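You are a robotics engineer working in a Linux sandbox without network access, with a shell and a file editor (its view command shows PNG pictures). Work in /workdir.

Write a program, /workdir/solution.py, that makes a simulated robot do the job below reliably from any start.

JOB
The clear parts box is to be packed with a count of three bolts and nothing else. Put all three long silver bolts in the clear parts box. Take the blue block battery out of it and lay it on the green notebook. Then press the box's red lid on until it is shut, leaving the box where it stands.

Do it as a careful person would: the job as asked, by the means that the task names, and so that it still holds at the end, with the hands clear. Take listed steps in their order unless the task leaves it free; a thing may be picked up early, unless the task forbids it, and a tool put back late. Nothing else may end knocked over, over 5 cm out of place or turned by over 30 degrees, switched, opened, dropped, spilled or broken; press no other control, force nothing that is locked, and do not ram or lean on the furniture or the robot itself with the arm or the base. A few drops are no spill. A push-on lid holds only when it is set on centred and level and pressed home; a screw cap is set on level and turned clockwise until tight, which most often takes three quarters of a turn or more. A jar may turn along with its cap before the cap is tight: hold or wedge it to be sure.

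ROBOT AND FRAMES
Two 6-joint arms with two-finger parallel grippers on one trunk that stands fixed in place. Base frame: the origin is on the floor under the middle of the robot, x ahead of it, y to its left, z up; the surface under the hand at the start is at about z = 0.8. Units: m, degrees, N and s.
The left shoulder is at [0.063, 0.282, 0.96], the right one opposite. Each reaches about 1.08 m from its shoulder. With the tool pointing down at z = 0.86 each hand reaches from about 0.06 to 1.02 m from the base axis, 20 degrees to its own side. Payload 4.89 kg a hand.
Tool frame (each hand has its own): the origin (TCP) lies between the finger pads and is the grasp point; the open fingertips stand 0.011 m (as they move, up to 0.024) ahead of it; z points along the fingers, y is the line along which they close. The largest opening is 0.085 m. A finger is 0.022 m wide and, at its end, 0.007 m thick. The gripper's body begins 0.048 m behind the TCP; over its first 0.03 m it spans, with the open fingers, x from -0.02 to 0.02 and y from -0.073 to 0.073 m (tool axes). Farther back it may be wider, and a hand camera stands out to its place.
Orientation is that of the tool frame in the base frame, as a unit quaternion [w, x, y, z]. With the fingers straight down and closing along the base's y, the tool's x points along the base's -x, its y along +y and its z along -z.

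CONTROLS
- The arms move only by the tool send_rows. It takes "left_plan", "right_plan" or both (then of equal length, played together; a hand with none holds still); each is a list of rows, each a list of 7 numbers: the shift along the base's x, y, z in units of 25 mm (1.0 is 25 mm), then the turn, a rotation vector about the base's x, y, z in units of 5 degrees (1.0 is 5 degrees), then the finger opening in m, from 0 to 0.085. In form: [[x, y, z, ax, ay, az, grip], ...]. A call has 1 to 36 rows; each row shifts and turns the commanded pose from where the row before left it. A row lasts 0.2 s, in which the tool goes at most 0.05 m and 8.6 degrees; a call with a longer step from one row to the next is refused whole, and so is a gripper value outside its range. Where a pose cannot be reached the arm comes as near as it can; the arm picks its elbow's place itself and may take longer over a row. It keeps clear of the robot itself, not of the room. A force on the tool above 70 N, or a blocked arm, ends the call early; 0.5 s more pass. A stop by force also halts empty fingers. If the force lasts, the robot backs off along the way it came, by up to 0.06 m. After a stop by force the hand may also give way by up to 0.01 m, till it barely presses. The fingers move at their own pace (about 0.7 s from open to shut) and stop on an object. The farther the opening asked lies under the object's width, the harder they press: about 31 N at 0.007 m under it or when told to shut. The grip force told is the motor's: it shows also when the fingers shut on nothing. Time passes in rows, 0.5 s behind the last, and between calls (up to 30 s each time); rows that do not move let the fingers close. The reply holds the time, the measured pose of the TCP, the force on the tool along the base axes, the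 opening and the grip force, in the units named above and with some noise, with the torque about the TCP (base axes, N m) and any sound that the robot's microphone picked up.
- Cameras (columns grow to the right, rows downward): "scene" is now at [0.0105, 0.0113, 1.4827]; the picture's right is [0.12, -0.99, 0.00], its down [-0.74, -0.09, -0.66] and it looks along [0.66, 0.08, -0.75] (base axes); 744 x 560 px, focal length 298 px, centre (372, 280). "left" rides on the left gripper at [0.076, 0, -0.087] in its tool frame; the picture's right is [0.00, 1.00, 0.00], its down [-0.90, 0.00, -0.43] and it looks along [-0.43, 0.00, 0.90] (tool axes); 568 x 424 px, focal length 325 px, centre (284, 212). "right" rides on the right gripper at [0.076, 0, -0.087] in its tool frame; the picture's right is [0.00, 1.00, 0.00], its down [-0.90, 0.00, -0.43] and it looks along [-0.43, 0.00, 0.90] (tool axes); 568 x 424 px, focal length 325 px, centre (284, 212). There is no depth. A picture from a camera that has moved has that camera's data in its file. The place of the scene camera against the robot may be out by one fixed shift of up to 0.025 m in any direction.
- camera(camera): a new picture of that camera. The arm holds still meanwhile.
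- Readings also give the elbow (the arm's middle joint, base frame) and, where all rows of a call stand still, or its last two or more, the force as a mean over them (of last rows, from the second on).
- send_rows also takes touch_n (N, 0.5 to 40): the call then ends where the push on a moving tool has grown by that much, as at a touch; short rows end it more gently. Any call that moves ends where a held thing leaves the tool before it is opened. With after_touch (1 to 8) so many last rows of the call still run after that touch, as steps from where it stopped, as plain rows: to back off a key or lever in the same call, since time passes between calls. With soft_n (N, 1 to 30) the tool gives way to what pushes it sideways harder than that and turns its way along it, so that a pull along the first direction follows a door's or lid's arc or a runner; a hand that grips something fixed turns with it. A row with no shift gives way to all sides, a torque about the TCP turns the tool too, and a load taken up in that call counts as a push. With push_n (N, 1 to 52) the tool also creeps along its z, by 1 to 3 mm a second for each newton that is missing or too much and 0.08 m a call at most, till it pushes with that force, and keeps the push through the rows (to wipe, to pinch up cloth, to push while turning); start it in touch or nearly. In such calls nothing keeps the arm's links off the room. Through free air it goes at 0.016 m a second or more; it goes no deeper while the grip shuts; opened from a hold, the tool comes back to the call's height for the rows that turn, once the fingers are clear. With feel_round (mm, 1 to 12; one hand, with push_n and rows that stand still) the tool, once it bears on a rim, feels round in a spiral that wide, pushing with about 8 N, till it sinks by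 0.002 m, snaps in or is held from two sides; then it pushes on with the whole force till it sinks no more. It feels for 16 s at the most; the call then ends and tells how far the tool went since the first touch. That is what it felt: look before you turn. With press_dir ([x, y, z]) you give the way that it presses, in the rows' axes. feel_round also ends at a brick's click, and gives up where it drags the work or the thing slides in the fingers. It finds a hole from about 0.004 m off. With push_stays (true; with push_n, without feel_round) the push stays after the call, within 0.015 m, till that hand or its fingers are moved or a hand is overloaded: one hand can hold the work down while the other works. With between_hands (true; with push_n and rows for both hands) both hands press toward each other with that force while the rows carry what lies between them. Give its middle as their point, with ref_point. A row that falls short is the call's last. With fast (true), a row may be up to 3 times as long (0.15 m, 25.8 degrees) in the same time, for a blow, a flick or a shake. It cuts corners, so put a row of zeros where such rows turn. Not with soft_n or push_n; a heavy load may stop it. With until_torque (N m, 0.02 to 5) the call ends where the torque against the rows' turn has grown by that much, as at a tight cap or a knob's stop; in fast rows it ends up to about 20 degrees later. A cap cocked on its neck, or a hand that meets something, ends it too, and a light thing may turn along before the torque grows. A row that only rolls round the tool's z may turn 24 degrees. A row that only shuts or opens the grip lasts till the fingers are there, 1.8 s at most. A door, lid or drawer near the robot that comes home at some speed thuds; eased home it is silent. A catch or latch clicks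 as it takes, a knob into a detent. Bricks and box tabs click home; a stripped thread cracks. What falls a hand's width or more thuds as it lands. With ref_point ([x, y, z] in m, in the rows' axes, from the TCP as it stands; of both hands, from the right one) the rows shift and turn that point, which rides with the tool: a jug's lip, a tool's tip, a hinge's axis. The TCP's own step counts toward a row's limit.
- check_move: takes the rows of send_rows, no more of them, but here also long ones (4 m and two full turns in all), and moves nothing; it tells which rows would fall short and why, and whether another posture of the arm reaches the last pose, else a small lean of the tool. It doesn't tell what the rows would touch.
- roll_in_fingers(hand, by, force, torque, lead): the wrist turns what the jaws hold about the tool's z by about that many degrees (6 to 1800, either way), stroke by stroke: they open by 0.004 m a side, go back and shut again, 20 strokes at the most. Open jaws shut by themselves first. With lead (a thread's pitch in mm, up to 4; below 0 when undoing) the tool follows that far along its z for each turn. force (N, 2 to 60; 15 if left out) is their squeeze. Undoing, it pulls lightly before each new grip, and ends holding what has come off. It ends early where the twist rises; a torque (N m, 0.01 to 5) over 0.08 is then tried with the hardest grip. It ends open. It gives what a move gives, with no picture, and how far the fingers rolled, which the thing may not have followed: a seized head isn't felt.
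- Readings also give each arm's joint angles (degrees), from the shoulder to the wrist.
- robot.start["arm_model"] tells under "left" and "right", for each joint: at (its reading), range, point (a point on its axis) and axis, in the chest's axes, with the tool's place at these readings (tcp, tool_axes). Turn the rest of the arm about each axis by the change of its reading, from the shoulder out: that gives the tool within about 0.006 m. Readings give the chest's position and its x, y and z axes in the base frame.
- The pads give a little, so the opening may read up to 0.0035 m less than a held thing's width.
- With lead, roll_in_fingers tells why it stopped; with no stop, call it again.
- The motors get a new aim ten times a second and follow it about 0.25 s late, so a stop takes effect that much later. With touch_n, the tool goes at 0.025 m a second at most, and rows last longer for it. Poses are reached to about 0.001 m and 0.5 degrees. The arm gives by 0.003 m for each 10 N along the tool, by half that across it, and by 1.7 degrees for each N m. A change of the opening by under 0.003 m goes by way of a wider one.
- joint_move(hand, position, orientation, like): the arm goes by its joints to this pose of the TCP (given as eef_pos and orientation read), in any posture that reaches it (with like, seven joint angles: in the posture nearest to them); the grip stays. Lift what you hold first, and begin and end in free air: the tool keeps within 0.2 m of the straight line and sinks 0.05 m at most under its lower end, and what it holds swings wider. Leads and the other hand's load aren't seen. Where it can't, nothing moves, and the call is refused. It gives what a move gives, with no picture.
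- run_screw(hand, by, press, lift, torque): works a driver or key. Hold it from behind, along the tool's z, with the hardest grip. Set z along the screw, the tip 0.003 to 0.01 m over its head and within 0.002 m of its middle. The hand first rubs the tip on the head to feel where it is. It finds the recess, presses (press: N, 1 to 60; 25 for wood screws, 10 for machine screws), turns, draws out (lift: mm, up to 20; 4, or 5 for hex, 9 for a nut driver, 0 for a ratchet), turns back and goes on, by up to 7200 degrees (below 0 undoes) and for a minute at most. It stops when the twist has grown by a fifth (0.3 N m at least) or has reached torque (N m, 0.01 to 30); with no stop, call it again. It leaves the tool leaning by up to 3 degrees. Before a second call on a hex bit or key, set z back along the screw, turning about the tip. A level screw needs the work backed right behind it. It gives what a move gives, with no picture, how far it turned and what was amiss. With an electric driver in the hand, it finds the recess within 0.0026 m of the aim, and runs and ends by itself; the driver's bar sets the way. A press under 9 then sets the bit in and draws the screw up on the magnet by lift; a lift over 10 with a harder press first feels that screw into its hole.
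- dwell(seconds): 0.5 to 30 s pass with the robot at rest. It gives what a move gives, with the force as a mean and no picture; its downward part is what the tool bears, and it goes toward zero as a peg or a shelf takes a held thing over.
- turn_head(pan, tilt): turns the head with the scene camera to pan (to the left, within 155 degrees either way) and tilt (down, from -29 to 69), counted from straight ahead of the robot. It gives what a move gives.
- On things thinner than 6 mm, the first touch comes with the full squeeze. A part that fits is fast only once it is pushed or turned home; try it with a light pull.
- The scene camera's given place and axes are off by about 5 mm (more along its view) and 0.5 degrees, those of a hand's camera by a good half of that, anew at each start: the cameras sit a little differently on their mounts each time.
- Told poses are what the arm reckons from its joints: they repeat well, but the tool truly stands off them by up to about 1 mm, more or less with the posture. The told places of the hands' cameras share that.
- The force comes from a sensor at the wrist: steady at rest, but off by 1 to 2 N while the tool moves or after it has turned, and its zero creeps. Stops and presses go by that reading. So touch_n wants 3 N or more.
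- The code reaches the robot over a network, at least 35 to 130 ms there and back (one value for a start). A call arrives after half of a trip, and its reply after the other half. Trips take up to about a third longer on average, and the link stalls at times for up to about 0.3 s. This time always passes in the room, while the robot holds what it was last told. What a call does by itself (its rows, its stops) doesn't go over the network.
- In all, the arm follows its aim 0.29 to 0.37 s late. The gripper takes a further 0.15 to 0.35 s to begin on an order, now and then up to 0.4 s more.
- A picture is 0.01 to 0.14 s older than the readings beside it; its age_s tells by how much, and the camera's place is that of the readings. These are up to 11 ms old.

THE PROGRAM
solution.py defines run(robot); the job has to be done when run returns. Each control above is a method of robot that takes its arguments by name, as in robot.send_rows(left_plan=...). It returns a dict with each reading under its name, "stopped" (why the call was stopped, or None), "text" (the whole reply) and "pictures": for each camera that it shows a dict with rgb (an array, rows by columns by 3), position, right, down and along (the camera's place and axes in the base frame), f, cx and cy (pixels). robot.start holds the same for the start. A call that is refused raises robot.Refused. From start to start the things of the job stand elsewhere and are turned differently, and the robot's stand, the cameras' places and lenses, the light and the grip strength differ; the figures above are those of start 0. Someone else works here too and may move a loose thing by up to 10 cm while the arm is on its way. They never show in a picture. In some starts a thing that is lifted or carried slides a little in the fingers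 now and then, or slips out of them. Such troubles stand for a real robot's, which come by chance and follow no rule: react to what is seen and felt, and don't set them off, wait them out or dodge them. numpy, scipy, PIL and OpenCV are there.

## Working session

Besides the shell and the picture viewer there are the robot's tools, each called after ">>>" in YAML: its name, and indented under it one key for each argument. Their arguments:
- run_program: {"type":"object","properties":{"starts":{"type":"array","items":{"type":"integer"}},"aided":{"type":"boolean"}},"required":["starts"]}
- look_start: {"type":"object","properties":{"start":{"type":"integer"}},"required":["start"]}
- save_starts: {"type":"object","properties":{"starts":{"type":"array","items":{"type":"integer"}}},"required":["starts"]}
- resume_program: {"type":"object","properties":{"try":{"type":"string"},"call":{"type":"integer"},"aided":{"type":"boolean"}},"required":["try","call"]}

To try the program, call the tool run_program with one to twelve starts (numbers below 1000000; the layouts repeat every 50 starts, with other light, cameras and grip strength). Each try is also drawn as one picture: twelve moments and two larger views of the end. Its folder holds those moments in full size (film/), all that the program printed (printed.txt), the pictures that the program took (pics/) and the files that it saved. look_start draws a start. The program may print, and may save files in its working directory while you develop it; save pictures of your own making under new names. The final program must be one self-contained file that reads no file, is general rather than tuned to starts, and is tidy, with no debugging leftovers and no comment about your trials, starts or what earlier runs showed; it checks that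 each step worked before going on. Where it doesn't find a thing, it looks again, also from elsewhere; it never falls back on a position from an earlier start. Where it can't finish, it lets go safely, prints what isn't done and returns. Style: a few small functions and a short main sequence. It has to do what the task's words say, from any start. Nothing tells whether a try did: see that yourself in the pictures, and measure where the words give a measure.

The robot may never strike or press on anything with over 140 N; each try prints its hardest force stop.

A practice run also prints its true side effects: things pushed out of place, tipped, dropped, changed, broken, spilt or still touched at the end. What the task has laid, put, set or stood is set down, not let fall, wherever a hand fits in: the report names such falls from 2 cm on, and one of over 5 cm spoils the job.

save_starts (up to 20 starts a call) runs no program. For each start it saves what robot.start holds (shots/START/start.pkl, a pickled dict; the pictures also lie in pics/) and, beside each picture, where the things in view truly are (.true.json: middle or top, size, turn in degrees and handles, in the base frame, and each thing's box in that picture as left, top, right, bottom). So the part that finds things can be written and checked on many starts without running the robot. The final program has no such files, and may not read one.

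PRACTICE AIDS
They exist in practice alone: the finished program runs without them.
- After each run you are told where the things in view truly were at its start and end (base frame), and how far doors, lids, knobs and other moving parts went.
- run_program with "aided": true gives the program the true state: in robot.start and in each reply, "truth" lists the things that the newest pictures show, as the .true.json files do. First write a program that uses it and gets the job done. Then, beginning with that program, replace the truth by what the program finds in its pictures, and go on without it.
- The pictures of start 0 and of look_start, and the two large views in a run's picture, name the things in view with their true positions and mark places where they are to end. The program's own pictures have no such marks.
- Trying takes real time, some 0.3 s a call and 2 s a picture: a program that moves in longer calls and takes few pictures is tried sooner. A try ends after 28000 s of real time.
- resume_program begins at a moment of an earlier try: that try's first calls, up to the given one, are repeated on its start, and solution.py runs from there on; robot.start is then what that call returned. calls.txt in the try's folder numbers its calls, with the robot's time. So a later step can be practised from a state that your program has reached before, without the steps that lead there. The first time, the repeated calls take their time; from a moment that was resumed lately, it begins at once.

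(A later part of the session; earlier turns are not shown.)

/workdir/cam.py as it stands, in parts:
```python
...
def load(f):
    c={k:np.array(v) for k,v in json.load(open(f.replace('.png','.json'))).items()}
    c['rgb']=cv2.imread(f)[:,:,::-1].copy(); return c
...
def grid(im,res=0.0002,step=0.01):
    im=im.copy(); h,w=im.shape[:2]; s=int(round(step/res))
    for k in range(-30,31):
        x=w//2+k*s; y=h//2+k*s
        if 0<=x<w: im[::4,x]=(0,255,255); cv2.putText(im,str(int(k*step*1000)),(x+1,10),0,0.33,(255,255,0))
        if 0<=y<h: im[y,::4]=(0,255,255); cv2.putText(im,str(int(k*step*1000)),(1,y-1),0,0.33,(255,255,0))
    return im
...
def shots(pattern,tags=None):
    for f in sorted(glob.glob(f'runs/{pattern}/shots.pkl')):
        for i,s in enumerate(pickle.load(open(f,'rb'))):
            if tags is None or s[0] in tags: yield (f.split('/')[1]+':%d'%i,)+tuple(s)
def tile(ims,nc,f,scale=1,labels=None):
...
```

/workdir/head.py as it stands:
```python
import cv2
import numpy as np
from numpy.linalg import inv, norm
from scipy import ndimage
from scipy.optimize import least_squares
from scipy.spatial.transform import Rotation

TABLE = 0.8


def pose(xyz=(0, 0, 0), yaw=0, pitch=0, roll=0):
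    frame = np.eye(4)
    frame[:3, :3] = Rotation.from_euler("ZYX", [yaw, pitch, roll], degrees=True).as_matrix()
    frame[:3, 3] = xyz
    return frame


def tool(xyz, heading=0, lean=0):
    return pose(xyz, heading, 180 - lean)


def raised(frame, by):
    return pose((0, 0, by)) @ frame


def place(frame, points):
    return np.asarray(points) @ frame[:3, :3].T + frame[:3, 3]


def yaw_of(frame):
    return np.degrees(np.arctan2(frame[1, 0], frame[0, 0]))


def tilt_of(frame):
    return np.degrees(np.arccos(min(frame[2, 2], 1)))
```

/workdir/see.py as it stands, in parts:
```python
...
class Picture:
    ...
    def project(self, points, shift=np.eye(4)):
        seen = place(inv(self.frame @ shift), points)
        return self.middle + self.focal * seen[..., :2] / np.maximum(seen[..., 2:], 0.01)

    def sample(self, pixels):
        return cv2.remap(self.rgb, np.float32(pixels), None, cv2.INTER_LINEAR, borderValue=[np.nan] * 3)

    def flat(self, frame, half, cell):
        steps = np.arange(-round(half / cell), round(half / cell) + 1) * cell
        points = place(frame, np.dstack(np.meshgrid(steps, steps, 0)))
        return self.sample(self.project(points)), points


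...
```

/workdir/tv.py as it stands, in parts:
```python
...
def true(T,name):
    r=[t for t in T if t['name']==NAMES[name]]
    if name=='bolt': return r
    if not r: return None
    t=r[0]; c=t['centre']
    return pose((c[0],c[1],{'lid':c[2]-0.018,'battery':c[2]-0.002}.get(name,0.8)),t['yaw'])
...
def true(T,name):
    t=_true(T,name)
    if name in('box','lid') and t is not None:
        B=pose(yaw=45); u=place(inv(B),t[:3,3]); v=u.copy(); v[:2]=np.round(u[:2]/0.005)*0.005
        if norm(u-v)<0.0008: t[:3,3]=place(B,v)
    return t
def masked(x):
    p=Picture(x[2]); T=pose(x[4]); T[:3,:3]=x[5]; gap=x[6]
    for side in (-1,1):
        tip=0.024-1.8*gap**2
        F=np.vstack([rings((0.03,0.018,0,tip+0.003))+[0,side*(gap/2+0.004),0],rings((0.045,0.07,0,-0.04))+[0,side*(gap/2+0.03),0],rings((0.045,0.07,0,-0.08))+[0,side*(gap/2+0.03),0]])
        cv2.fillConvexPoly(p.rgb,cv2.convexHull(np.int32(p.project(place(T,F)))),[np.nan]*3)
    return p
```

View /workdir/pics/a.png

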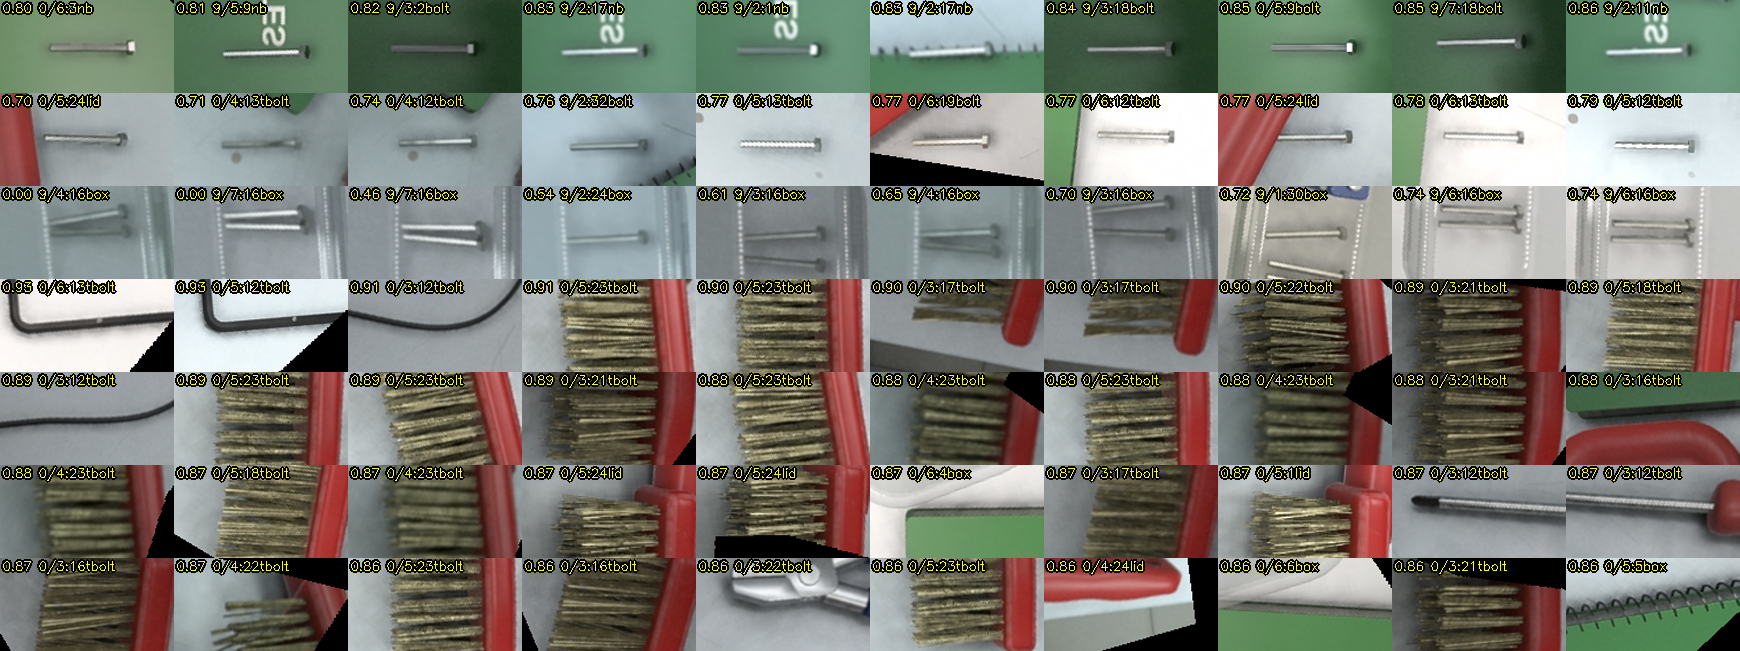

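```bash
cd /workdir && cat > bolts.py <<'E'


def bar_scores(view):
    """How well a grey bar of a bolt's length along the rows fits at each cell of a millimetre grid."""
    looks = cv2.blur(np.nan_to_num(view), (5, 1))
    ridge = np.sqrt(np.maximum(((looks - np.roll(looks, 4, 0)) * (looks - np.roll(looks, -4, 0))) @ np.ones(3, np.float32), 0))
    ridge = ridge / (ridge + 0.08)
    hidden = cv2.dilate(np.float32(np.isnan(view[..., 0])), np.ones((9, 5)))
    body = ridge * (np.hypot(looks[..., 1], looks[..., 2]) < 0.4) * (looks[..., 0] > -1) * (1 - hidden)
    unbroken = cv2.erode(cv2.dilate(body, np.ones((3, 1))), np.ones((1, 33)))
    body = (unbroken + cv2.blur(body, (43, 3))) / 2
    lines = cv2.erode(cv2.dilate(np.maximum(ridge, hidden), np.ones((3, 1))), np.ones((1, 11)))
    ends = cv2.dilate(lines, np.ones((13, 1)))
    sides = cv2.blur(lines, (33, 7))
    return body, np.maximum(np.roll(ends, 31, 1), np.roll(ends, -31, 1)), np.maximum(np.roll(sides, 12, 0), np.roll(sides, -12, 0))


def find_bolts(picture, near, half, least=0.5):
    found = []
    pale = np.nan_to_num(picture.rgb.min(2))
    white = np.median(picture.rgb[pale >= np.percentile(pale, 90)], axis=0)
    picture = copy.copy(picture)
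    picture.rgb = np.log((picture.rgb + 15) / (white + 15)) @ np.float32([[1 / 3] * 3, [2, -2, 0], [1.2, 1.2, -2.4]]).T
    for yaw in range(0, 180, 4):
        view, points = picture.flat(pose(near, yaw), half, 0.001)
        scores, ends, sides = bar_scores(view)
        peaks = (scores > least) & (scores == cv2.dilate(scores, np.ones((5, 21))))
        found += [(score, pose(point, yaw), e, s) for score, point, e, s in zip(scores[peaks], points[peaks], ends[peaks], sides[peaks])]
    bolts = []
    for b in sorted(found, key=lambda pair: -pair[0]):
        if all(norm(place(inv(other[1]), b[1][:3, 3]) / [0.03, 0.006, 1]) > 1 for other in bolts):
            bolts.append(b)
    return bolts
import copy
E
cat > t7.py <<'E'
from tv import *
import sys
from multiprocessing import Pool
cv2.setNumThreads(1)
X=list(shots('009_*',['nb','bolt','box']))[::2]+list(shots('010_*',['nb','bolt','tbolt','box','lid']))
def work(x):
    p=masked(x); c=p.frame[:3,3]; r=p.frame[:3,2]-0.25*p.frame[:3,1]; near=c+r*(0.815-c[2])/r[2]
    B=find_bolts(p,near,0.17); out=[]; T=true(x[3],'bolt'); used=set()
    for b in T:
        u=p.project(place(pose(b['centre'],b['yaw']),[[[-0.04,0,0],[0.04,0,0],[0,0.016,0],[0,-0.016,0]]]))
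        w=c+(b['centre']-c)*(0.815-c[2])/(b['centre'][2]-c[2])
        m=[i for i,(s,f,*_) in enumerate(B) if norm(f[:3,3]-w)<0.011 and abs((yaw_of(f)-b['yaw']+90)%180-90)<12]; used|=set(m)
        if not np.isfinite(p.sample(u)).all() or norm(w-near)>0.13: continue
        k='nb' if b['centre'][2]>0.812 else 'table' if b['centre'][2]<0.805 else 'box'
        out.append((k,(B[m[0]][0],*B[m[0]][2:]) if m else (0,0,0),x[0][2:]+x[1],np.uint8(np.nan_to_num(p.flat(pose(w,b['yaw']),0.045,0.0006)[0][35:-35]))))
    for i,(s,f,*e) in enumerate(B):
        if i not in used and norm(f[:3,3]-near)<0.13: out.append(('fp',(s,*e),x[0][2:]+x[1],np.uint8(np.nan_to_num(p.flat(f,0.045,0.0006)[0][35:-35]))))
    return out
t0=time.time(); R=sum(Pool(2).map(work,X),[]); print(len(X),time.time()-t0)
pickle.dump(R,open('/tmp/R.pkl','wb'))
E
cat > t8.py <<'E'
from tv import *
R=pickle.load(open('/tmp/R.pkl','rb'))
def sc(v): return v[0]-max(v[1:])**2*0.7
A=[]
for k,n in(('nb',10),('table',10),('box',10),('fp',40)):
    r=sorted([r for r in R if r[0]==k],key=lambda r:sc(r[1])*(-1 if k=='fp' else 1)); print(k,len(r),np.percentile([sc(a[1]) for a in r],[0,10,25,50,75,90,100])); A+=r[:n]
tile([a[3] for a in A],10,'pics/a.png',1.15,[' '.join('%d'%(100*v) for v in (sc(a[1]),*a[1])) for a in A])
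E
OMP_NUM_THREADS=1 python3 t7.py; python3 t8.py
```

```text
111 24.959076642990112
nb 72 [0.64 0.81 0.84 0.87 0.89 0.9  0.92]
table 17 [0.64 0.66 0.69 0.74 0.77 0.81 0.83]
box 17 [0.   0.45 0.53 0.65 0.71 0.77 0.8 ]
fp 371 [-0.2  -0.07  0.13  0.28  0.34  0.51  0.67]
```

View /workdir/pics/a.png

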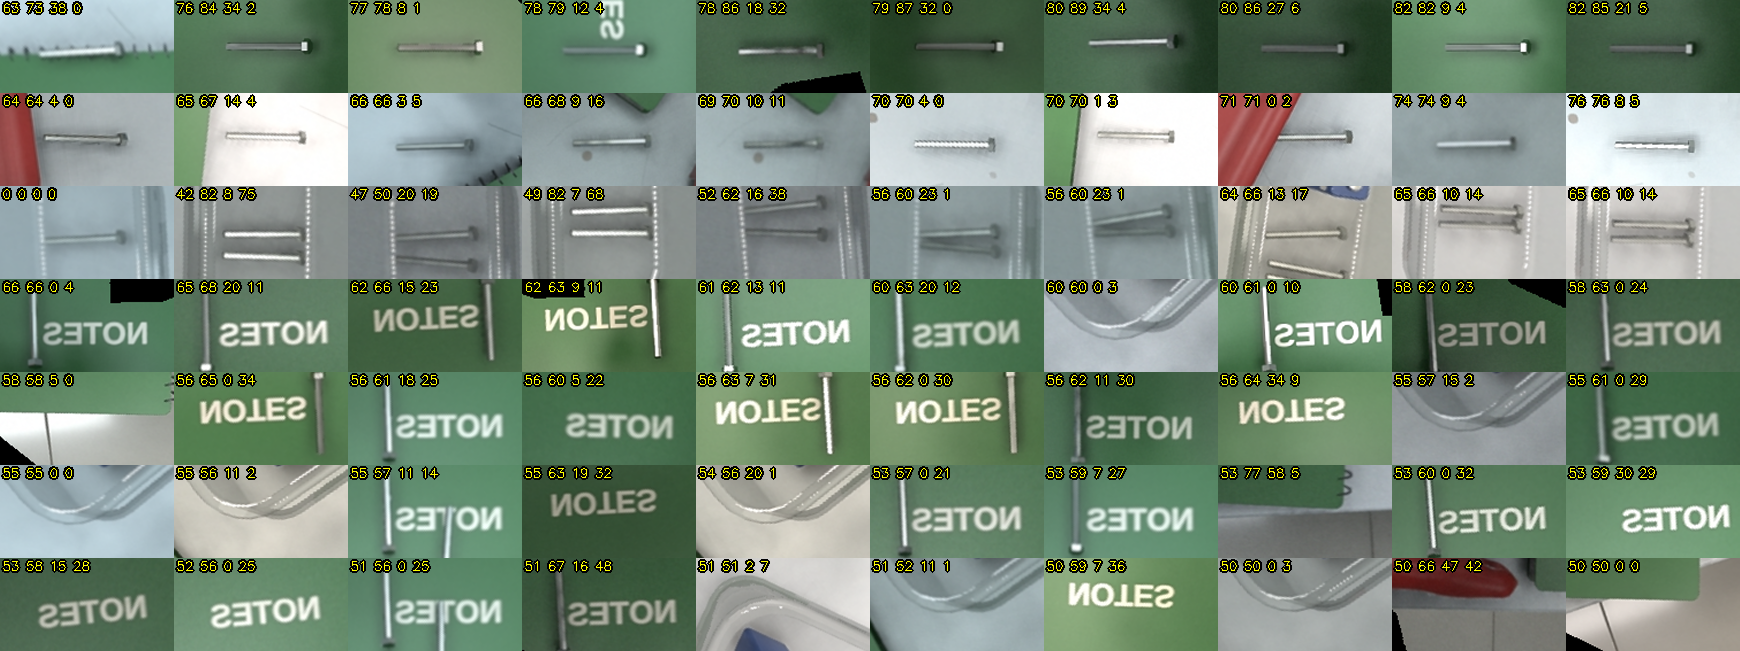

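```bash
cd /workdir && python3 - <<'E'
s=open('bolts.py').read()
i=s.index('def bar_scores'); j=s.index('def find_bolts')
s=s[:i]+'''def ridges(looks, axis):
    product = (looks - np.roll(looks, 4, axis)) * (looks - np.roll(looks, -4, axis))
    height = np.sqrt(np.maximum(product @ np.ones(3, np.float32), 0))
    return height / (height + 0.08)


def either(values, distance, axis):
    return np.maximum(np.roll(values, distance, axis), np.roll(values, -distance, axis))


def bar_scores(view):
    """How well a grey bar of a bolt's length along the rows fits at each cell of a millimetre grid."""
    hidden = cv2.dilate(np.float32(np.isnan(view[..., 0])), np.ones((9, 9)))
    view = np.nan_to_num(view)
    looks = cv2.blur(view, (5, 1))
    along, across = ridges(looks, 0), ridges(cv2.blur(view, (1, 2)), 1)
    shank = along * (np.hypot(looks[..., 1], looks[..., 2]) < 0.4) * (looks[..., 0] > -1) * (1 - hidden)
    shank = (cv2.erode(cv2.dilate(shank, np.ones((3, 1))), np.ones((1, 33))) + cv2.blur(shank, (43, 3))) / 2
    head = either(cv2.dilate(cv2.blur(across, (3, 7)), np.ones((3, 7))), 19, 1)
    lines = cv2.erode(cv2.dilate(np.maximum(along, hidden), np.ones((3, 1))), np.ones((1, 11)))
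    return shank, either(cv2.dilate(lines, np.ones((13, 1))), 31, 1), either(cv2.blur(lines, (33, 7)), 12, 0), cv2.blur(across, (29, 13)), head


'''+s[j:]
s=s.replace("scores, ends, sides = bar","scores, *rest = bar").replace("[(score, pose(point, yaw), e, s) for score, point, e, s in zip(scores[peaks], points[peaks], ends[peaks], sides[peaks])]","[(score, pose(point, yaw), *e) for score, point, *e in zip(scores[peaks], points[peaks], *[r[peaks] for r in rest])]").replace('least=0.5','least=0.4')
open('bolts.py','w').write(s)
E
sed -i 's/^def sc.*/def sc(v): return 0 if len(v)<5 else 0.7*v[0]+0.3*v[4]-max(v[1],v[2],1.8*v[3])**2*0.7/' t8.py
OMP_NUM_THREADS=1 python3 t7.py; python3 t8.py
```

```text
111 29.065977096557617
nb 72 [0.62 0.72 0.75 0.78 0.81 0.83 0.85]
table 17 [0.57 0.63 0.67 0.7  0.74 0.76 0.79]
box 17 [0.39 0.5  0.53 0.62 0.66 0.7  0.71]
fp 544 [-0.37 -0.19  0.02  0.14  0.2   0.28  0.6 ]
```

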